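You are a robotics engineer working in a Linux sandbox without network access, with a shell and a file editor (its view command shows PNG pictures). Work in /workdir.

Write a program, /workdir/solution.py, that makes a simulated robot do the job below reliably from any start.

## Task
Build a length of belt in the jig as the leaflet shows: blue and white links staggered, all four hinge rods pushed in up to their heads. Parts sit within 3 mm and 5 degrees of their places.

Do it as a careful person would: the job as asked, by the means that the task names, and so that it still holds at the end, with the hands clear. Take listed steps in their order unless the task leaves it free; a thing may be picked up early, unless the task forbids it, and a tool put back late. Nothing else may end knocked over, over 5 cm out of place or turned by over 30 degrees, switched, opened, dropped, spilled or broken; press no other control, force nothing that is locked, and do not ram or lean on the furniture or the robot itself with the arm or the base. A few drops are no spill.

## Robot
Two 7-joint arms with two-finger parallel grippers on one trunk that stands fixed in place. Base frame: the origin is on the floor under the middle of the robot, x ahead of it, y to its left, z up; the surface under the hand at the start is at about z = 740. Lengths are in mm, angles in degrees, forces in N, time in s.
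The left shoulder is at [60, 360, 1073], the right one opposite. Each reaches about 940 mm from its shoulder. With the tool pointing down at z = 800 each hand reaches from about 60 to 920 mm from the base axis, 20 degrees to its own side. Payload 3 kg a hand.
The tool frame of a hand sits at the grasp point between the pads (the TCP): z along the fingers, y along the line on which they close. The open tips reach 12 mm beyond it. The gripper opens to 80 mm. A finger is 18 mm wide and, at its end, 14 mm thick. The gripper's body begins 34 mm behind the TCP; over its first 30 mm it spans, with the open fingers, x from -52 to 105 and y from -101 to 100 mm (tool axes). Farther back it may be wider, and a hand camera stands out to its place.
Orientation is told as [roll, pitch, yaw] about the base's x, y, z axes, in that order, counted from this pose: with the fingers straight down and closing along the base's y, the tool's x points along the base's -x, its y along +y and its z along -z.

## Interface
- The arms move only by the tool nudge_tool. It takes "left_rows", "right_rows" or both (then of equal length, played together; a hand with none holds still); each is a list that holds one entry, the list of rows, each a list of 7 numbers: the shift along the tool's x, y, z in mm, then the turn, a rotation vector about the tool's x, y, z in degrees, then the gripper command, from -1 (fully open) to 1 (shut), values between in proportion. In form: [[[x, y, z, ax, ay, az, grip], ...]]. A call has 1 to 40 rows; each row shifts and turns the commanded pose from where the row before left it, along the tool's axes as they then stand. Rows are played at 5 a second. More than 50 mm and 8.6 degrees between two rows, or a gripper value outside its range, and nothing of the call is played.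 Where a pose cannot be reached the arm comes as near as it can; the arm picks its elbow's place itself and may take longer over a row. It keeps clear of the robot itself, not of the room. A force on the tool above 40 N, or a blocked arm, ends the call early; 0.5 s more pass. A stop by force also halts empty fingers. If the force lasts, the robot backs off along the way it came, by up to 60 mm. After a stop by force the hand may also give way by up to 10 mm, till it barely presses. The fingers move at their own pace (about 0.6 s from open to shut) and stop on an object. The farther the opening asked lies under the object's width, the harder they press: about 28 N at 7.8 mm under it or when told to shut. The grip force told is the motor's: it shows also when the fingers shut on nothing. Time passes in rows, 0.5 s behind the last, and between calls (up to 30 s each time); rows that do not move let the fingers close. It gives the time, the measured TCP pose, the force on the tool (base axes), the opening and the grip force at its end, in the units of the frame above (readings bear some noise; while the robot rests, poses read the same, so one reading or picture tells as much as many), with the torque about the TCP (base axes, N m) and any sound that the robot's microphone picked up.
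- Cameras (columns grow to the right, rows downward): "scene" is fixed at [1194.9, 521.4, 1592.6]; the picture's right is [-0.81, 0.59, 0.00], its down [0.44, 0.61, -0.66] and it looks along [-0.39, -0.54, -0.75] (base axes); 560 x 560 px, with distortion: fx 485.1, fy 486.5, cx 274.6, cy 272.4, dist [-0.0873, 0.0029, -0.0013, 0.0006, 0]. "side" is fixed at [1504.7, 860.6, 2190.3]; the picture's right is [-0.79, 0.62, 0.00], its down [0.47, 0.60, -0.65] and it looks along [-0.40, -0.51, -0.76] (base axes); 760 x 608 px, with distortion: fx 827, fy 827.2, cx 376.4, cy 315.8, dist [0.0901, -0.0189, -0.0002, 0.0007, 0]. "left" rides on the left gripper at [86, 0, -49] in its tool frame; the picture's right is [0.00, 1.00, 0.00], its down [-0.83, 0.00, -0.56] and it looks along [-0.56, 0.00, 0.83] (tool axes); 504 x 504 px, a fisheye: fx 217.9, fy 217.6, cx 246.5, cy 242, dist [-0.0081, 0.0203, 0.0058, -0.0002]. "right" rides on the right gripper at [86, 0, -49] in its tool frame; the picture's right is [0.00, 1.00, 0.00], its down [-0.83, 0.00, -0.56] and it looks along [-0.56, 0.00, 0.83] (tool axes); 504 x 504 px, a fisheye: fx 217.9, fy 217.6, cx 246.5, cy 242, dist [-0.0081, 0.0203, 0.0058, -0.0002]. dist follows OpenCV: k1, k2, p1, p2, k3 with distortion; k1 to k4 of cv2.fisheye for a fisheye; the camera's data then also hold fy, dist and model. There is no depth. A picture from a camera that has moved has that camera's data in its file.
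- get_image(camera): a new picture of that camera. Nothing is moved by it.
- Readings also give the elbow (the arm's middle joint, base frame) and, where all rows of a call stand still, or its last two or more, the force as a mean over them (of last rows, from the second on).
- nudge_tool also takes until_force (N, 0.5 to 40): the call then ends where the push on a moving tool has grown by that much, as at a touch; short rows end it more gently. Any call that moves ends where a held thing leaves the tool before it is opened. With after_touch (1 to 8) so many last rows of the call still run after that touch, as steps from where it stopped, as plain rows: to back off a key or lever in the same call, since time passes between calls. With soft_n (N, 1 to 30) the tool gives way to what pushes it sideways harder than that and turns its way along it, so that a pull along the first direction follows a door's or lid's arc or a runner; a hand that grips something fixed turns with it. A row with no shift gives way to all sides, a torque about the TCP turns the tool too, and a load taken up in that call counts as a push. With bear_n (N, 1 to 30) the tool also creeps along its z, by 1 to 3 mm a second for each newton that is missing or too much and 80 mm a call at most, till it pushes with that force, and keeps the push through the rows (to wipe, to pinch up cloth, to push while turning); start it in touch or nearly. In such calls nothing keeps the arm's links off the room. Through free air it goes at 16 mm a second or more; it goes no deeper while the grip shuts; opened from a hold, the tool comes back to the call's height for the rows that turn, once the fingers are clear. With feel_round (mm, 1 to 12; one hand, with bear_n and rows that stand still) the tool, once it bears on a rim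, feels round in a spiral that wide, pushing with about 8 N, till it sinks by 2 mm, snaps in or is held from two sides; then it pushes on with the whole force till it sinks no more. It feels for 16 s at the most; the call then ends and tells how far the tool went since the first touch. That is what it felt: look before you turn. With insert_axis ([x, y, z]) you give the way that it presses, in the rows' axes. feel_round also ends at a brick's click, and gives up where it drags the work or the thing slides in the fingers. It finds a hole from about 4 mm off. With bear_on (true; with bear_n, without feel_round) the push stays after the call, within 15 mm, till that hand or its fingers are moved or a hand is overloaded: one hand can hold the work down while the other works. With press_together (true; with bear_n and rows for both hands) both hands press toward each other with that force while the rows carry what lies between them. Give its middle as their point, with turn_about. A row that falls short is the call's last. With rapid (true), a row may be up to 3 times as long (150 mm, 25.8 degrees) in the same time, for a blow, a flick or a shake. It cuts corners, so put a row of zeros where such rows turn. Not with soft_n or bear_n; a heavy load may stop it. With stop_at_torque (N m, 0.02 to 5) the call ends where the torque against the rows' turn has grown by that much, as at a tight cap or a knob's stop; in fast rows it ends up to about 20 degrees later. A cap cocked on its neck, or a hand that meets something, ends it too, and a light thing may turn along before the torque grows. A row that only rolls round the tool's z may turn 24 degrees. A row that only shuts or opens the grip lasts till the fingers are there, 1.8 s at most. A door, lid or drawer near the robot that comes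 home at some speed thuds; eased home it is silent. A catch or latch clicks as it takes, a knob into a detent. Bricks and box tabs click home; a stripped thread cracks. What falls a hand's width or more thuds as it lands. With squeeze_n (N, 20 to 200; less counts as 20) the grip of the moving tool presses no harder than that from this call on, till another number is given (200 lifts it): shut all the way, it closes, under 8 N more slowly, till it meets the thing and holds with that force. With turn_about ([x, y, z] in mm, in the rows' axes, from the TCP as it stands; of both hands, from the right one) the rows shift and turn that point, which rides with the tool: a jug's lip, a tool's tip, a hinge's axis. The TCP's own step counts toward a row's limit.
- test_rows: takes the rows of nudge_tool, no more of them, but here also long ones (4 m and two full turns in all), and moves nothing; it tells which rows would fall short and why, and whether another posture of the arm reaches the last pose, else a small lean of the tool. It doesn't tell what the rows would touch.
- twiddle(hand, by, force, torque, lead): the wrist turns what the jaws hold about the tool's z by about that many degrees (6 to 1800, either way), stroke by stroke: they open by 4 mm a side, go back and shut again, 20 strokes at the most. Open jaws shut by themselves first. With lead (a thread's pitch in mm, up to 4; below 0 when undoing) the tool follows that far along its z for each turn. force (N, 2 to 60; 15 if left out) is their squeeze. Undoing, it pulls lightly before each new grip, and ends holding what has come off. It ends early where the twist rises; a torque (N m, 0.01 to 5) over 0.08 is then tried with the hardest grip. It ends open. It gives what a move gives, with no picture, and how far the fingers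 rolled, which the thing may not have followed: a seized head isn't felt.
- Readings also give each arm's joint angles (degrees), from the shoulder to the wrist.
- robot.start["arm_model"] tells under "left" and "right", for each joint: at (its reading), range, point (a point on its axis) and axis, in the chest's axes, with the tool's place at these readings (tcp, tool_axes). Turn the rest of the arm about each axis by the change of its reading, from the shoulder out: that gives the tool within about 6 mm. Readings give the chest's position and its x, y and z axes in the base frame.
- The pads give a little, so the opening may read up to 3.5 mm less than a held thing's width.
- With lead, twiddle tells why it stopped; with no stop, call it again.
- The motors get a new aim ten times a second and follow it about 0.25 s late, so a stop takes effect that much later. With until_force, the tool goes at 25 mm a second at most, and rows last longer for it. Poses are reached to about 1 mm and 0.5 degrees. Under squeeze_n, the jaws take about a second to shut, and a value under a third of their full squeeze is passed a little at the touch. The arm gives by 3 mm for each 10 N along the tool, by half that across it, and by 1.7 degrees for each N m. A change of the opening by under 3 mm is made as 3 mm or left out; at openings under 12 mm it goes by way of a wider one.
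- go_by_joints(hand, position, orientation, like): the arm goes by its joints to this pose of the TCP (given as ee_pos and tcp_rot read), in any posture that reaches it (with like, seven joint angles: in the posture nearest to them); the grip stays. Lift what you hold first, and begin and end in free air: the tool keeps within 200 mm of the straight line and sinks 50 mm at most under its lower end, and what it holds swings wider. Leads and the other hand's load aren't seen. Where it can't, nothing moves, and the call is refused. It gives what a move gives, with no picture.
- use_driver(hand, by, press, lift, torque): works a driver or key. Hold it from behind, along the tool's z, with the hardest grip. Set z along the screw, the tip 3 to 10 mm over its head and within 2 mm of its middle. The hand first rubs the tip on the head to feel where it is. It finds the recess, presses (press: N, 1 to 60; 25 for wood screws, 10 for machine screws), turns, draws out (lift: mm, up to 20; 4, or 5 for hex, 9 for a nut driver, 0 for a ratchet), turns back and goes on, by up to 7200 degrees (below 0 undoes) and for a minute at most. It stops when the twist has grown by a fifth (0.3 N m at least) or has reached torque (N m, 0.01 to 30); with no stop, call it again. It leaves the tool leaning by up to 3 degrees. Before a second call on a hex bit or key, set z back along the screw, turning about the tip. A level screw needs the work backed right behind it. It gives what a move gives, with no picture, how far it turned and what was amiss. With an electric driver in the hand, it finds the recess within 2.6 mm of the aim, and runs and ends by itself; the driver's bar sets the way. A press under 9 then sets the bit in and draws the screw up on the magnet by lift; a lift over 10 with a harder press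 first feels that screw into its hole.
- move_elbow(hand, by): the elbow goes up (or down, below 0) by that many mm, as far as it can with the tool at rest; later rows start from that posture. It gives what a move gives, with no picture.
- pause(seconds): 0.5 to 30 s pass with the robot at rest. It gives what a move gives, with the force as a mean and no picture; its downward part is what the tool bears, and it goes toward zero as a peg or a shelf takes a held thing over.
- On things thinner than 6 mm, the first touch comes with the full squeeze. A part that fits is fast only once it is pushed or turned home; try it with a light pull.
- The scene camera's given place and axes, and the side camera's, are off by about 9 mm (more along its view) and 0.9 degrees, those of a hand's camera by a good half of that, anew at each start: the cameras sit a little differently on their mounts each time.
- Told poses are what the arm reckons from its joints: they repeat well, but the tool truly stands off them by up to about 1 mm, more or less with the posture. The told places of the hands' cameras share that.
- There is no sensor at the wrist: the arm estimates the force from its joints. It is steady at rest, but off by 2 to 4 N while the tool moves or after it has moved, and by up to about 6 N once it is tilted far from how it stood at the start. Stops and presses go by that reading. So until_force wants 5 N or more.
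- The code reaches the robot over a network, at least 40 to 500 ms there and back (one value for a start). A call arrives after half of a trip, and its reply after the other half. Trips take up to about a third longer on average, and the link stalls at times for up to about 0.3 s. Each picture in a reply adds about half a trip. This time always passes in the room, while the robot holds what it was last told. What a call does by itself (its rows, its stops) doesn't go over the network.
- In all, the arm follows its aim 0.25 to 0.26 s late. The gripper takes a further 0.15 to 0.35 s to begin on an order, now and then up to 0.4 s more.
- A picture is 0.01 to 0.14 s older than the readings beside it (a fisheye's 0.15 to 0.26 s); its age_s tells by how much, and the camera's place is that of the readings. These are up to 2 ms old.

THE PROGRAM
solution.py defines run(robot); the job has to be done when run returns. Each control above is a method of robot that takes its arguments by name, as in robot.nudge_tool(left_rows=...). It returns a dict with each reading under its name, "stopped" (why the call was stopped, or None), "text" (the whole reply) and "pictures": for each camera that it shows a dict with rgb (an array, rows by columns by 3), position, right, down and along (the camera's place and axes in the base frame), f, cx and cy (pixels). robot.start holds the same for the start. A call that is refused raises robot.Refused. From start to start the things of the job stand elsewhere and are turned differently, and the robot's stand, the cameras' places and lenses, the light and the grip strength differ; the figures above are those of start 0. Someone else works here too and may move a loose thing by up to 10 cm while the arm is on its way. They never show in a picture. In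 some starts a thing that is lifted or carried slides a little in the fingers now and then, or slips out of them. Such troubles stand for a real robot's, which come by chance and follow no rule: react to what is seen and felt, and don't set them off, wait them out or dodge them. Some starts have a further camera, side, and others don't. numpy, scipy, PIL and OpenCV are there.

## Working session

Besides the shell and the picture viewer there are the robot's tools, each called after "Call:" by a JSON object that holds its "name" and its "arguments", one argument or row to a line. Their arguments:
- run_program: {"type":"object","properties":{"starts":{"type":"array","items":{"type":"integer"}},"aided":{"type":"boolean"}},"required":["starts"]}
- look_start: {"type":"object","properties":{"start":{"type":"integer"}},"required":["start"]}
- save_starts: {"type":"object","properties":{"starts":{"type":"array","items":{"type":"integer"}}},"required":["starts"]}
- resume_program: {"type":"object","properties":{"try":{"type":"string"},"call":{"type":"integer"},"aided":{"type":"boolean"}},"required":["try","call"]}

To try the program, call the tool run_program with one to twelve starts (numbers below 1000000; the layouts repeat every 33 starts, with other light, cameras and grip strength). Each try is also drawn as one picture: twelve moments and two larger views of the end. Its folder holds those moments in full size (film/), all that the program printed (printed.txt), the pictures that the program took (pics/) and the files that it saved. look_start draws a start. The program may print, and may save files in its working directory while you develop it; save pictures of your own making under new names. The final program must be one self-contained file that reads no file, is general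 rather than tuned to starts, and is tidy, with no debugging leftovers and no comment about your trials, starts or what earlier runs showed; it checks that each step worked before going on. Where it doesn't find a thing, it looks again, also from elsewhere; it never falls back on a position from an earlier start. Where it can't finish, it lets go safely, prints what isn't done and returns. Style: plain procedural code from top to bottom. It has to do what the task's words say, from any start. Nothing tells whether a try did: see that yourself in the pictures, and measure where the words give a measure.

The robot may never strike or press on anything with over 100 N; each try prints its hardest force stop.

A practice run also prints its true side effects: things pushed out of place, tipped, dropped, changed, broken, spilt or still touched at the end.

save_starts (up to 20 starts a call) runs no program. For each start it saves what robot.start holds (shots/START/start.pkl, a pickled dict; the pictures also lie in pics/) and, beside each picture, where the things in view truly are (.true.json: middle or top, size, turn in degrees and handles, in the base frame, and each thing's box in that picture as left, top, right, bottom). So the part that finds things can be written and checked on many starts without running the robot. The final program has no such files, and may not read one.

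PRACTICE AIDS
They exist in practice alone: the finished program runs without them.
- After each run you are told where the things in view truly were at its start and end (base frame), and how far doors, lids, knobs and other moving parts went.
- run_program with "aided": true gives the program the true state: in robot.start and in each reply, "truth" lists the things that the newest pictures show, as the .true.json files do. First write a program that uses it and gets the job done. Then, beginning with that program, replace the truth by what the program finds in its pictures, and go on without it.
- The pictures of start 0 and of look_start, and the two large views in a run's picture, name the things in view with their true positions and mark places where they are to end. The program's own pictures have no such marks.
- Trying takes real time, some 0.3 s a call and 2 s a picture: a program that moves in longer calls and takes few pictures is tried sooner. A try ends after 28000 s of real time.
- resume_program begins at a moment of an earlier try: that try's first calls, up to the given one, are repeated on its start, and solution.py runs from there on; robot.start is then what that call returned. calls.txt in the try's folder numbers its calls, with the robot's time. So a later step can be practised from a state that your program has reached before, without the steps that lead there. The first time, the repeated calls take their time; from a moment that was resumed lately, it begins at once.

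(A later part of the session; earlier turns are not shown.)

```bash
cd /workdir; head -c 7000 runs/008_start6/printed.txt; ls runs/008_start6
```

```text
14s #4  jig [639.8 28.1 768.7] -90.19 0.78 leaflet [803.8 -98.7 740.0] -89.19 0.61
14s #4 r travel [430.0 -500.0 1070.0] 15.00 rows 20 top 1070.00 swing -0.66
28s #4 l travel [629.8 22.3 871.0] 30.21 rows 15 top 1065.00 swing 1.22
32s #5 l travel [635.8 38.9 871.0] -69.79 rows 14 top 871.00 swing 7.91
37s #6 l travel [651.1 30.1 871.0] -169.79 rows 14 top 871.00 swing 4.81
41s #7 l travel [430.0 500.0 1070.0] -15.00 rows 25 top 1070.00 swing 4.59
50s #7 l ELBOW -18.36 0 100 -10.56
50s #7 r travel [629.4 33.2 871.0] -26.20 rows 27 top 1070.00 swing -0.40
56s #8 r travel [636.5 17.1 871.0] 73.80 rows 14 top 871.00 swing 13.80
61s #9 r travel [651.2 26.9 871.0] 173.80 rows 14 top 871.00 swing 11.64
65s #10 l sighting [639.8 28.0 768.7] 0.78 1.00
65s #10 r sighting [643.1 29.4 763.6] 0.64 1.00
65s #10 l sighting [639.8 27.7 768.5] 0.70 1.00
65s #10 r sighting [642.8 28.1 762.1] 0.61 1.00
65s #10 l sighting [639.3 28.3 768.5] 0.76 0.92
65s #10 r sighting [642.7 31.8 765.0] 0.53 0.79
65s #10 l sighting [640.9 30.1 769.0] 0.82 1.00
65s #10 l sighting [640.3 29.2 768.8] 0.88 1.00
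65s #10 l sighting [639.5 30.0 768.9] 0.83 0.99
65s #10 r sighting [643.4 28.0 769.8] 0.59 1.00
65s #10 r sighting [641.7 33.6 769.7] 0.51 1.00
65s #10 r sighting [635.9 27.4 770.2] 0.59 1.00
65s #10  calibrated [-0.3 -0.5 -1.3 -0.2 0.1 0.2 -1.1 -2.5 -2.4 0.1 0.3 0.1 640.0 29.7 -90.3] rms 1.33
65s #10  leaflet [804.0 -97.6 740.0] -89.79 0.60
65s #10  found blue [512.8 -93.1 740.0] 115.62 0.73
65s #10  found blue [428.9 139.9 740.0] 78.12 0.71
65s #10  found blue [636.8 211.1 740.0] 91.66 0.69
65s #10  found blue [640.6 315.3 740.0] 12.80 0.68
65s #10  found rod [685.6 -376.5 758.9] -85.36 0.78
65s #10  found rod [719.3 -373.5 758.9] -85.30 0.77
65s #10  found rod [618.4 -382.0 758.9] -85.25 0.76
65s #10  found rod [652.1 -379.0 758.9] -85.22 0.75
65s #10  found white [641.5 -118.2 740.0] 121.23 0.78
65s #10  found white [601.6 419.5 740.0] 134.60 0.66
65s #10  found white [760.4 368.3 740.0] 42.48 0.65
65s #10  found white [514.0 360.7 740.0] 64.28 0.58
65s #10 r PLAN 0 blue [512.8 -93.1 740.0] swing 0 cost 12.44 [0.0 0.0 0.0] 0.00 to [583.1 54.9 770.0]
65s #10 r travel [512.8 -93.1 812.8] 115.62 rows 10 top 871.00 swing 12.98
85s #11 r close blue [512.5 -95.3 740.0] 115.76 moved 2.26 0.33
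85s #11 r FIND AGAIN blue [512.8 -93.1 740.0]
85s #11 r travel [500.3 -128.4 881.0] 70.52 rows 7 top 881.00 swing 5.26
89s #12 r travel [591.0 -120.7 951.0] 160.52 rows 13 top 951.00 swing 0.50
93s #13  found blue [517.2 -94.3 740.0] 115.51 0.46
93s #13 l PLAN 0 blue [640.6 315.3 740.0] swing 0 cost 13.42 [0.0 0.0 0.0] 0.00 to [583.1 54.9 770.0]
93s #13 r travel [430.0 -500.0 1070.0] 15.00 rows 20 top 1070.00 swing -1.88
102s #13 r ELBOW -27.75 0 100 -14.72
102s #13 l travel [640.6 315.3 812.8] 12.80 rows 17 top 1069.30 swing -10.58
107s #14 l close blue [640.2 315.2 740.0] 12.66 moved 0.32 0.86
114s #14 l gripped 1.76 5.30 28.60 [0.1 -1.4 1.1] [0.2, 0.1, -0.7]
114s #14 l travel [583.1 54.9 833.8] -90.29 rows 14 top 833.80 swing 8.69
118s #15 l in hand [0.2 0.2 -0.9] [0.3 0.2 -0.3] 0.81
118s #15 l over jig 0 [0.1 0.2 0.4] [-0.0 0.0 0.1] 0.79 link at [1.4 -1.1 36.1] [0.4 0.2 -0.3]
127s #15 l settled 4 [0.4 0.4 0.1] [-0.2 -0.1 0.3]
127s #16 l in hand [-0.1 0.0 -0.0] [0.1 0.1 0.0] 0.84
127s #16 l over jig 0 [-0.1 0.2 0.4] [0.1 -0.1 0.1] 0.86 link at [-0.2 0.5 18.2] [0.1 -0.0 0.3]
132s #16 l settled 3 [0.2 -0.0 -0.1] [0.1 -0.1 0.2]
136s #16 l lowered -0.24 [0.4 -0.1 -0.2] [1.8, 0.1, 4.0]
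140s #17 l LAID 0 [-0.0 -0.5 -0.2] [-0.4 0.2 0.2] 0.86
140s #17 r PLAN 1 white [641.5 -118.2 740.0] swing 0 cost 14.25 [0.0 0.0 0.0] 0.00 to [582.7 -20.1 770.0]
140s #17 l travel [430.0 500.0 1070.0] -15.00 rows 23 top 1070.00 swing 13.06
148s #17 l ELBOW -19.40 0 100 -13.33
148s #17 r travel [641.5 -118.2 812.8] 121.23 rows 23 top 1069.50 swing -14.73
155s #18 r close white [643.5 -121.1 740.0] 121.76 moved 3.51 0.52
161s #18 r gripped 1.16 5.30 29.20 [-0.8 0.8 0.5] [-0.6, -1.1, -1.1]
161s #18 r travel [582.7 -20.1 833.8] 89.71 rows 7 top 833.80 swing 4.06
164s #19 r in hand [1.0 0.9 -4.0] [-0.1 1.1 -0.3] 0.91
164s #19 r over jig 1 [2.0 0.5 0.6] [0.2 -0.3 0.1] 0.48 link at [4.0 2.7 32.0] [0.0 0.6 -0.3]
173s #19 r settled 4 [0.6 -0.4 -0.0] [0.1 0.1 0.2]
173s #20 r in hand [0.1 -0.1 -0.1] [-0.1 0.1 -0.1] 0.87
173s #20 r over jig 1 [-1.9 0.8 -0.5] [0.4 -0.5 -0.1] 0.49 link at [-4.6 -0.7 19.0] [0.2 -0.2 0.3]
181s #20 r settled 4 [-0.1 0.1 -0.3] [-0.1 -0.2 -0.2]
181s #21 r in hand [0.0 0.0 -0.0] [0.0 0.0 0.0] 0.91
181s #21 r over jig 1 [-1.7 0.8 -0.5] [0.3 -0.6 -0.2] 0.54 link at [-0.0 -0.1 17.5] [-0.3 0.0 -0.1]
188s #21 r settled 4 [-0.3 -0.3 -0.4] [0.1 -0.2 -0.2]
192s #21 r lowered -1.98 [-0.2 0.4 -2.0] [-0.5, -3.1, -1.4]
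196s #22 r LAID 1 [-1.3 0.0 -3.7] [-0.8 -2.6 0.2] 0.48
196s #22 l PLAN 2 white [601.6 419.5 740.0] swing 0 cost 12.77 [0.0 0.0 0.0] 0.00 to [621.2 79.7 770.0]
196s #22 r travel [430.0 -500.0 1070.0] 15.00 rows 24 top 1070.00 swing 4.94
203s #22 l travel [601.6 419.5 812.8] -45.40 rows 15 top 1069.20 swing -13.34
208s #23 l close white [600.9 419.0 740.0] 134.69 moved 0.92 0.86
214s #23 l gripped 1.52 5.30 28.50 [0.8 1.3 0.1] [-0.3, 0.8, 1.5]
214s #23 l travel [621.2 79.7 833.8] -90.29 rows 16 top 835.20 swing -1.72
219s #24 l in hand [-0.4 0.1 0.5] [-0.1 -0.3 0.0] 0.89
219s #24 l over jig 2 [-0.1 -0.0 0.2] [-0.1 -0.0 0.0] 0.90 link at [-1.3 0.3 37.1] [0.0 -0.1 -0.1]
228s #24 l settled 4 [0.1 -0.0 0.2] [-0.2 -0.1 -0.1]
228s #25 l in hand [0.1 0.0 -0.1] [0.2 0.1 -0.1] 0.89
228s #25 l over jig 2 [-0.1 0.5 0.2] [-0.0 -0.1 0.0] 0.88 link at [0.1 -0.3 18.2] [0.3 -0.0 -0.2]
233s #25 l settled 3 [0.1 -0.1 0.1] [-0.0 0.1 0.1]
236s #25 l lowered 0.52 [-0.1 0.7 0.5] [-0.2, 0.8, 4.7]
241s #26 l LAID 2 [0.3 1.6 0.6] [0.1 -0.7 -0.3] 0.78
241s #26 l PLAN 3 blue [636.8 211.1 740.0] swing 0 cost 13.65 [0.0 0.0 0.0] 0.00 to [620.9 4.7 770.0]
241s #26 l travel [636.8 211.1 812.8] 91.66 rows 24 top 842.32 swing 6.80
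248s #27 l close blue [636.5 210.8 740.0] 91.62 moved 0.47 0.87
254s #27 l gripped 2.14 5.30 28.40 [1.5 0.8 -1.4] [-0.3, 0.9, 0.8]
254s #27 l travel [620.9 4.7 833.8] -90.29 rows 24 top 833.80 swing 6.55
261s #28 l in hand [-0.6 0.1 1.5] [0.2 0.1 -0.3] 0.80
261s #28 l over jig 3 [-0.2 0.3 0.1] [0.0 0.0 0.1] 0.88 link at [-1.5 0.9 35.6] [0.2 0.5 -0.5]
270s #28 l settled 4 [0.1 -0.6 0.3] [0.1 0.1 -0.0]
270s #29 l in hand [-0.1 -0.0 0.1] [-0.3 -0.1 -0.1] 0.74
270s #29 l over jig 3 [-0.0 0.5 0.2] [0.1 -0.0 0.0] 0.94 link at [0.4 -0.1 18.2] [-0.4 0.1 -0.1]
278s #29 l settled 4 [-0.2 0.5 0.3] [0.1 -0.3 -0.1]
281s #29 l lowered 0.13 [-0.4 -0.2 0.1] [0.9, 1.4, 5.6]
285s #30 l LAID 3 [0.2 -1.1 -0.2] [-0.2 0.0 -0.1] 0.90
285s #30 r PLAN 4 blue [428.9 139.9 740.0] swing 0 cost 14.10 [0.0 0.0 0.0] 0.00 to [659.1 54.6 770.0]
285s #30 l travel [430.0 500.0 1070.0] -15.00 rows 26 top 1070.00 swing 8.51
292s #30 r travel [428.9 139.9 812.8] 78.12 rows 30 top 1070.00 swing -9.76
301s #30 r ELBOW 16.37 0 16.24 6.28
301s #31 r close blue [428.6 1calls.txt
film
film.png
pics
printed.txt
solution.py
views.pkl
```

```bash
cd /workdir/dev; cat p1_vision.py
```

```text
"""Builds a length of modular belt in its jig: eight links, row by row, then four hinge rods.

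Everything is located by fitting edge models of the parts to the pictures of the hand cameras.
Poses are 4 x 4 matrices in the base frame (mm, degrees).  The jig's frame has its origin in the
middle of its floor, x towards the side where the rods go in and y from the first row to the last.
"""
import itertools
from types import SimpleNamespace

import cv2
import numpy as np
from numpy.linalg import inv, norm
from scipy.optimize import least_squares
from scipy.spatial import ConvexHull
from scipy.spatial.transform import Rotation

HANDS = ("left", "right")
TABLE = 740.0                       # height of the bench top
JIG_HEIGHT = 30.0                   # the jig's floor above the bench
PITCH = 38.0                        # from one row of the belt to the next
CELLS = {"blue": 4, "white": 2}     # knuckles on each side of a link
ROD_TIP = 156.0                     # from the middle of a rod's head to its tip
ROD_HOME = 82.6                     # x of the middle of a head that lies against the belt
ROD_REST = 19.0                     # a rod's axis above the bench, on the rest

# The leaflet's steps: colour, x and y of each link, then y of each hinge.
LINK_PLACES = [("blue", -25, -57), ("white", 50, -57), ("white", -50, -19), ("blue", 25, -19),
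               ("blue", -25, 19), ("white", 50, 19), ("white", -50, 57), ("blue", 25, 57)]
HINGES = [-38, 0, 38, 76]


# ---------------------------------------------------------------- poses

def frame(shift=(0, 0, 0), turn=(0, 0, 0)):
    """The pose given by a shift and a rotation vector."""
    pose = np.eye(4)
    pose[:3, :3] = Rotation.from_rotvec(np.array(turn, float), degrees=True).as_matrix()
    pose[:3, 3] = shift
    return pose


def flat(x, y, z, yaw=0.0):
    return frame((x, y, z), (0, 0, yaw))


def place(pose, points):
    return np.asarray(points, float) @ pose[:3, :3].T + pose[:3, 3]


def turn_of(pose):
    return Rotation.from_matrix(pose[:3, :3]).as_rotvec(degrees=True)


def yaw_of(pose):
    """The heading of a pose's x axis, taken from its y axis."""
    return np.degrees(np.arctan2(-pose[0, 1], pose[1, 1]))


def tilt_of(pose):
    return np.degrees(np.arccos(np.clip(pose[2, 2], -1, 1)))


def wrap(angle, period=360.0):
    return (angle + period / 2) % period - period / 2


def unit(vectors):
    return vectors / (norm(vectors, axis=-1, keepdims=True) + 1e-9)


# ---------------------------------------------------------------- shapes of the things

def box(x0, x1, y0, y1, z0, z1):
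    return np.array(list(itertools.product((x0, x1), (y0, y1), (z0, z1))), float)


def planes_of(solids):
    """The bounding planes of convex solids, repeated so that each solid has equally many."""
    planes = []
    for corners in solids:
        faces = ConvexHull(corners).equations
        planes.append(faces[np.unique(np.round(faces, 3) + 0.0, axis=0, return_index=True)[1]])
    most = max(map(len, planes))
    return np.array([faces[np.arange(most) % len(faces)] for faces in planes])


def heights(planes, points):
    """How far each point lies outside each plane of each solid."""
    return np.tensordot(points, planes[..., :3], (-1, -1)) + planes[..., 3]


def make_shape(solids, lines=(), plain=(), step=2.5):
    """Samples the edges of convex solids and of lines drawn on them.

    A line is (from, to, the face's normal, shade); shade -1 means that it is darker on its left.
    The plain solids only hide what is behind them.
    """
    planes = planes_of(list(solids) + list(plain))
    edges = []
    for corners in solids:
        hull = ConvexHull(corners)
        for face, others in enumerate(hull.neighbors):
            for k, other in enumerate(others):
                n1, n2 = hull.equations[[face, other], :3]
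                if other > face and n1 @ n2 < 0.9999:
                    edges.append((*corners[np.delete(hull.simplices[face], k)], n1, n2, 0))
    edges += [(np.array(a, float), np.array(b, float), n, n, shade) for a, b, n, shade in lines]
    samples = []
    for a, b, n1, n2, shade in edges:
        count = max(1, round(norm(b - a) / step))
        samples += [[*(a + t * (b - a)), *unit(b - a), *n1, *n2, shade] for t in (np.arange(count) + 0.5) / count]
    samples = np.array(samples)
    points, n1, n2 = samples[:, :3], samples[:, 6:9], samples[:, 9:12]
    bend = (n1 * n2).sum(1, keepdims=True)
    drawn = bend[:, 0] > 0.9999
    seam = np.zeros(len(points), bool)
    for a, b in ((n1, n2), (n2, n1)):
        seam |= (heights(planes, points + 0.3 * (a - unit(b - bend * a))).max(2) < -0.01).any(1)
    keep = drawn | ~seam
    return {"planes": planes, "points": points[keep], "along": samples[keep, 3:6], "n1": n1[keep], "n2": n2[keep],
            "shade": samples[keep, 12], "sharp": (drawn | (bend[:, 0] < 0.9))[keep]}


def link_shape(cells):
    """A link: x along its rib, the origin in the middle of its underside."""
    half = 12.5 * cells - 0.45
    solids = [box(-half, half, -11.33, 11.33, 0, 14), box(2.9 - half, half - 2.9, -2.75, 2.75, 14, 27.4)]
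    arc = np.radians(np.linspace(-90, 90, 10))
    knuckle = [(11.33, 0), (11.33, 14), *zip(19 + 6.9 * np.cos(arc), 7 + 7 * np.sin(arc))]
    squares = []
    for side in (-1, 1):
        for end in half - 25 * np.arange(cells):
            solids.append(np.array([(side * x, side * y, z) for x in (end - 11.6, end) for y, z in knuckle]))
        for x in 12.5 * (np.arange(2 * cells) - cells + 0.5):
            corners = [(x + 2.5 * i, 7.4 * side + 2.4 * j, 14) for i, j in ((-1, -1), (1, -1), (1, 1), (-1, 1))]
            squares += [(corners[k - 1], corners[k], (0, 0, 1), -1) for k in range(4)]
    return make_shape(solids, squares)


def jig_shape():
    def rail(x0, x1, y0, y1):
        return np.vstack([box(x0, x1, y0, y1, 0, 5.6), box(x0 + 2, x1 - 2, y0 + 2, y1 - 2, 6, 9)])

    x, y, up = 75.6, 83.6, (0, 0, 1)
    rails = [rail(-x - 12, -x, -y, y), rail(-x, x, -y - 12, -y), rail(-x, x - 12, y, y + 12)]
    posts = [rail(x, x + 10, row - 6, row + 6) for row in PITCH * (np.arange(4) - 1.5)]
    return make_shape(rails + posts, plain=[box(-x - 10, x + 10, -y - 10, y + 10, -JIG_HEIGHT, -1)], step=3)


def rod_shape():
    """A rod: the origin in the middle of its head, the tip towards -x."""
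    def ring(x, radius):
        return [(x, radius * np.cos(a), radius * np.sin(a)) for a in np.arange(16) * np.pi / 8 + 0.01]

    return make_shape([np.array(ring(-7.7, 6.05) + ring(7.7, 6.05)), np.array(ring(-7.7, 3.03) + ring(-150, 3.03)),
                       np.array(ring(-150, 3.03) + ring(-155.6, 0.9))], step=2)


def leaflet_shape():
    """The leaflet's stand: the origin in the middle of its front foot, the face rising towards +y."""
    normal = (0, -0.891, 0.454)
    corners = [(-210, 0, 1), (210, 0, 1), (210, 135, 265), (-210, 135, 265)]
    outline = [(corners[k - 1], corners[k], normal, 0) for k in range(4)]
    stand = np.array(corners + [(-210, 193, 0), (210, 193, 0)], float)
    return make_shape([], outline, [stand - (0, -1, 1)], step=6)


SHAPES = {"blue": link_shape(4), "white": link_shape(2), "jig": jig_shape(), "rod": rod_shape(),
          "leaflet": leaflet_shape()}


def gripper_planes(opening):
    """What the gripper hides from its own camera, in the tool's frame."""
    gap = opening / 2
    solids = [box(-30, 14, -102, 102, -100, -31.5)]
    for side in (-1, 1):
        solids.append(box(-10.5, 10.5, side * (gap - 1.5), side * (gap + 15.5), -10.5, 13))
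        solids.append(np.vstack([box(-11, 11, side * (gap + 6), side * (gap + 16), -9, -7),
                                 box(-13, 13, side * (gap + 10), side * (gap + 30), -36, -22)]))
    return planes_of(solids)


# ---------------------------------------------------------------- pictures

def pixels(view, points):
    """Where points, given in the camera's frame, show in a fisheye picture."""
    radius = np.hypot(points[..., 0], points[..., 1]) + 1e-9
    angle = np.arctan2(radius, points[..., 2])
    scale = angle * np.polyval([*view["dist"][3::-1], 1], angle * angle) / radius
    return np.stack([view["f"] * scale * points[..., 0] + view["cx"],
                     view["fy"] * scale * points[..., 1] + view["cy"]], -1)


def in_picture(view, spots):
    rows, columns = view["image"].shape[:2]
    return ((np.hypot(spots[..., 0] - view["cx"], spots[..., 1] - view["cy"]) < 0.48 * columns)
            & (spots.min(-1) > 4) & (spots.max(-1) < rows - 5))


def sample(image, spots, how=cv2.INTER_LINEAR):
    spots = spots.astype(np.float32)
    return cv2.remap(image, spots[..., 0], spots[..., 1], how)


def hidden(planes, points, eye, grow=0.0):
    """Which of the points the solids hide from the eye."""
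    start = heights(planes, points) - grow
    slope = heights(planes, eye) - grow - start
    cross = -start / np.where(abs(slope) < 1e-9, 1e-9, slope)
    enter = np.maximum(np.where(slope < 0, cross, 0).max(-1), 0)
    leave = np.minimum(np.where(slope >= 0, cross, 1).min(-1), 1)
    return (leave > enter).any(-1)


def in_sight(view, points, others=()):
    """Which points are in the picture, and hidden neither by the gripper nor by the other things."""
    seen = in_picture(view, pixels(view, place(inv(view["eye"]), points)))
    screens = [(view["gripper"], view["tool"])] + [(SHAPES[kind]["planes"], pose) for kind, pose in others]
    for planes, pose in screens:
        back = inv(pose)
        seen[seen] = ~hidden(planes, place(back, points[seen]), place(back, view["eye"][:3, 3]), 0.3)
    return seen


def visible_edges(view, kind, pose, others=()):
    shape = SHAPES[kind]
    eye = place(inv(pose), view["eye"][:3, 3])
    sight = unit(eye - shape["points"])
    a, b = (sight * shape["n1"]).sum(1), (sight * shape["n2"]).sum(1)
    index = np.flatnonzero(np.where(shape["sharp"], np.maximum(a, b) > 0.05, a * b < 0))
    index = index[~hidden(shape["planes"], shape["points"][index], eye, -0.15)]
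    return index[in_sight(view, place(pose, shape["points"][index]), others)]


def edges_in_picture(view, kind, pose, index):
    """Edge samples: their places in the camera's frame, pixels, normals and foreshortening."""
    relative = inv(view["eye"]) @ pose
    points = place(relative, SHAPES[kind]["points"][index])
    spots = pixels(view, points)
    tangents = pixels(view, points + 0.1 * SHAPES[kind]["along"][index] @ relative[:3, :3].T) - spots
    stretch = norm(tangents, axis=1) * norm(points, axis=1) / (0.1 * view["f"])
    return points, spots, unit(tangents)[:, ::-1] * (1, -1), stretch


def match_edges(view, kind, pose, index, reach):
    """Looks up to reach pixels across each edge sample for the edge in the picture.

    Gives the offsets, their weights, and their gradients for a small move of the thing in its own frame.
    """
    points, spots, normals, stretch = edges_in_picture(view, kind, pose, index)
    steps = np.arange(-reach - 1, reach + 1.01, 0.5)
    across = spots[:, None] + steps[:, None] * normals[:, None]
    tangents = (normals[:, ::-1] * (1, -1))[:, None]
    profile = sum(sample(view["image"], across + k * tangents, cv2.INTER_CUBIC) for k in (-1, 0, 1)) / 3
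    change = profile[:, 2:] - profile[:, :-2]
    strength = norm(change, axis=2) * (SHAPES[kind]["shade"][index, None] * change.sum(2) >= 0)
    inner, steps = strength[:, 1:-1], steps[2:-2]
    peaks = (inner >= strength[:, :-2]) & (inner > strength[:, 2:])
    merit = peaks * np.minimum(inner, 40 + 0.2 * inner) * np.exp(-0.5 * (steps / (0.6 * reach)) ** 2)
    best, each = merit.argmax(1), np.arange(len(index))
    a, b, c = (strength[each, best + k] for k in range(3))
    offsets = steps[best] + 0.5 * np.clip(0.5 * (a - c) / np.minimum(a - 2 * b + c, -1e-6), -1, 1)
    weights = np.clip((b - 4) / 14, 0, 1) * (merit.max(1) > 0) * np.minimum(2 * stretch, 1)
    pull = np.stack([((pixels(view, points + 0.01 * axis) - spots) * normals).sum(1) / 0.01 for axis in np.eye(3)], 1)
    own = pull @ (inv(view["eye"]) @ pose)[:3, :3]
    return offsets, weights, np.hstack([own, np.radians(np.cross(SHAPES[kind]["points"][index], own))])


LEVEL = (5, 5, 0.01, 0.01, 0.01, 5)     # how freely a thing that stands level may move in a fit
LOOSE = (5, 5, 5, 5, 5, 5)
ROLLING = (5, 5, 0.3, 0.01, 0.1, 5)


def fit(views, kind, pose, freedom=LEVEL, others=(), reaches=(4, 4, 3, 3, 2, 2, 2)):
    """Moves a thing's model onto its edges in the pictures; gives the pose and the share of edges that match."""
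    moved, stiffness = np.zeros(6), 0.3 / np.array(freedom, float) ** 2
    for turn, reach in enumerate(reaches):
        if turn % 3 == 0:
            shown = [(view, visible_edges(view, kind, pose, others)) for view in views]
        if sum(len(index) for _, index in shown) < 25:
            return pose, 0.0
        matches = [match_edges(view, kind, pose, index, reach) for view, index in shown if len(index)]
        offsets, weights, slope = map(np.concatenate, zip(*matches))
        for repeat in range(2):
            weighted = slope.T * (weights / (1 + (offsets / (0.25 * reach)) ** 2)) ** 2
            step = np.linalg.solve(weighted @ slope + np.diag(stiffness), weighted @ offsets - stiffness * moved)
            offsets, moved, pose = offsets - slope @ step, moved + step, pose @ frame(step[:3], step[3:])
    return pose, float(np.mean((abs(offsets) < 0.6) * np.minimum(2 * weights, 1)))


def edge_field(view, blur):
    """For each pixel, the direction of the edges about it, as a vector at twice their angle."""
    if blur not in view["fields"]:
        smooth = cv2.GaussianBlur(view["image"], (0, 0), 0.7)
        gx, gy = (cv2.Sobel(smooth, cv2.CV_32F, k, 1 - k, scale=1 / 8) for k in (1, 0))
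        xx, xy, yy = (gx * gx).sum(2), (gx * gy).sum(2), (gy * gy).sum(2)
        field = np.dstack([xx - yy, 2 * xy]) / (xx + yy + 60)[..., None]
        view["fields"][blur] = cv2.GaussianBlur(field, (0, 0), blur)
    return view["fields"][blur]


def search(views, kind, poses, radius, step, blur=1.0, others=()):
    """Tries the poses, each shifted over a level grid; gives the best shift of each, best first."""
    ticks = step * np.arange(-round(radius / step), round(radius / step) + 1)
    shifts = np.array([(x, y, 0) for x in ticks for y in ticks])
    found = []
    for pose in poses:
        total, count = np.zeros(len(shifts)), 10
        for view in views:
            index = visible_edges(view, kind, pose, others)
            index = index[::1 + len(index) // 250]
            if len(index):
                points, _, normals, _ = edges_in_picture(view, kind, pose, index)
                doubled = np.stack([normals[:, 0] ** 2 - normals[:, 1] ** 2, 2 * normals.prod(1)], 1)
                spots = pixels(view, (points + (shifts @ view["eye"][:3, :3])[:, None]).astype(np.float32))
                total += (sample(edge_field(view, blur), spots) * doubled).sum((1, 2))
                count += len(index)
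        found.append((total.max() / count, frame(shifts[total.argmax()]) @ pose))
    return sorted(found, key=lambda entry: -entry[0])


# ---------------------------------------------------------------- the bench from above

MAP_STEP = 2.0
MAP = np.stack(np.meshgrid(np.arange(200, 1060, MAP_STEP), np.arange(-720, 720, MAP_STEP), indexing="ij"), -1)


def from_above(view, height, others=()):
    """The picture laid out on a level plane, its colours balanced on the bench; and where it shows that plane."""
    points = np.dstack([MAP, np.full(MAP.shape[:2], height)])
    seen = in_sight(view, points[::4, ::4], others) & (norm(points[::4, ::4] - view["eye"][:3, 3], axis=2) < 700)
    seen = cv2.resize(seen.astype(np.uint8), MAP.shape[1::-1], interpolation=cv2.INTER_NEAREST) > 0
    colours = sample(view["image"], pixels(view, place(inv(view["eye"]), points))) + 4
    grey = colours[seen & (colours.min(2) > 0.65 * colours.max(2))]
    if len(grey):
        colours = colours / np.median(grey, axis=0)
    return colours.astype(np.float32), seen


def patches(mask, least, most):
    """The map's points of each connected patch whose area lies between least and most."""
    count, labels, stats, _ = cv2.connectedComponentsWithStats(mask.astype(np.uint8))
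    return [MAP[labels == k] for k in range(1, count) if least <= stats[k, cv2.CC_STAT_AREA] * MAP_STEP ** 2 <= most]


def find_jig(views):
    """The green plate with rails on three sides and posts on the fourth."""
    found = []
    for view in views:
        colours, seen = from_above(view, TABLE + JIG_HEIGHT)
        green = seen & (colours[..., 1] > 1.15 * colours[..., 0]) & (colours[..., 1] > 1.05 * colours[..., 2])
        green = cv2.morphologyEx(green.astype(np.uint8), cv2.MORPH_OPEN, np.ones((9, 9), np.uint8))
        for points in patches(green, 12000, 45000):
            (x, y), sides, angle = cv2.minAreaRect(points.astype(np.float32))
            if max(sides) < 260:
                poses = [flat(x, y, TABLE + JIG_HEIGHT, angle + quarter + a)
                         for quarter in (0, 90, 180, 270) for a in (-4, -2, 0, 2, 4)]
                for _, pose in search([view], "jig", poses, 24, 2)[:6]:
                    found.append(fit([view], "jig", pose, (5, 5, 3, 0.3, 0.3, 5)))
    return max(found, key=lambda entry: entry[1], default=(None, 0.0))


def find_leaflet(views, jig):
    """The leaflet stands behind the jig and faces it."""
    poses = [flat(*place(jig, (0, 250, 0))[:2], TABLE, yaw_of(jig) + a) for a in range(-30, 31, 2)]
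    _, pose = search(views, "leaflet", poses, 168, 6, 2.5)[0]
    score, pose = search(views, "leaflet", [pose @ flat(0, 0, 0, a) for a in np.arange(-3, 3.1, 0.5)], 12, 2)[0]
    return pose, score


def tinted(colours, seen, kind):
    """Where the map has the colour of this kind of part."""
    red, green, blue = colours.transpose(2, 0, 1)
    if kind == "blue":
        return seen & (blue > 1.4 * red) & (blue > 1.25 * green)
    if kind == "rod":
        return seen & (red > 1.5 * blue) & (red > 1.2 * green)
    grey = np.where(seen, colours.min(2), 1)
    ground = cv2.medianBlur(np.clip(80 * grey, 0, 255).astype(np.uint8), 51) / 80
    busy = cv2.morphologyEx(grey, cv2.MORPH_GRADIENT, np.ones((7, 7), np.uint8))
    bluish = cv2.dilate(tinted(colours, seen, "blue").astype(np.uint8), np.ones((7, 7), np.uint8)) > 0
    return seen & (grey > 1.06 * ground) & (busy > 0.25 * ground) & ~bluish


def best_fit(views, kind, poses, radius, others, freedom=LEVEL, tries=3):
    """Searches about the poses, then fits the most promising ones; gives the best pose and its quality."""
    distance = min(norm(view["eye"][:3, 3] - poses[0][:3, 3]) for view in views)
    step = max(distance / 150, radius / 14)
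    found = search(views, kind, poses, radius, step, 1.0 if step * 150 < 1.3 * distance else 2.0, others)
    return max((fit(views, kind, pose, freedom, others) for _, pose in found[:tries]), key=lambda entry: entry[1])


def find_links(view, kind, height, others):
    """The links that stand upright at this height, each with the quality of its fit."""
    density = cv2.GaussianBlur(tinted(*from_above(view, height + 13, others), kind).astype(np.float32), (0, 0),
                               4 + 1.5 * CELLS[kind])
    peaks = (density > 0.12) & (density == cv2.dilate(density, np.ones((21, 21), np.uint8)))
    peaks &= norm(MAP - view["eye"][:2, 3], axis=2) < 420
    found = [best_fit([view], kind, [flat(*spot, height, yaw) for yaw in range(0, 180, 9)], 20, others)
             for spot in MAP[peaks][np.argsort(-density[peaks])[:10]]]
    return [(pose, quality) for pose, quality in found
            if quality > 0.5 and in_sight(view, place(pose, SHAPES[kind]["points"][::9]), others).mean() > 0.75]


def lying_rod(head, direction, on_rest):
    yaw = np.degrees(np.arctan2(direction[1], direction[0]))
    return flat(*head, TABLE + ROD_REST, yaw) if on_rest else flat(*head, TABLE + 6, yaw) @ frame(turn=(0, -1.1, 0))


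def find_rods(view, others):
    """The rods on the rest or on the bench, each with the quality of its fit."""
    found = []
    for on_rest in (True, False):
        mask = tinted(*from_above(view, TABLE + (ROD_REST if on_rest else 4), others), "rod")
        for points in patches(mask, 500, 3500):
            middle = points.mean(0)
            direction = np.linalg.svd(points - middle, full_matrices=False)[2][0]
            lengths = (points - middle) @ direction
            if 135 < np.ptp(lengths) < 190:
                poses = [lying_rod(middle + (end - 8 * side) * direction, side * direction, on_rest)
                         for side, end in ((1, lengths.max()), (-1, lengths.min()))]
                pose, quality = best_fit([view], "rod", poses, 8, others, ROLLING)
                found.append((pose, quality if on_rest else 0.85 * quality))
    return [(pose, quality) for pose, quality in found if quality > 0.5]
```

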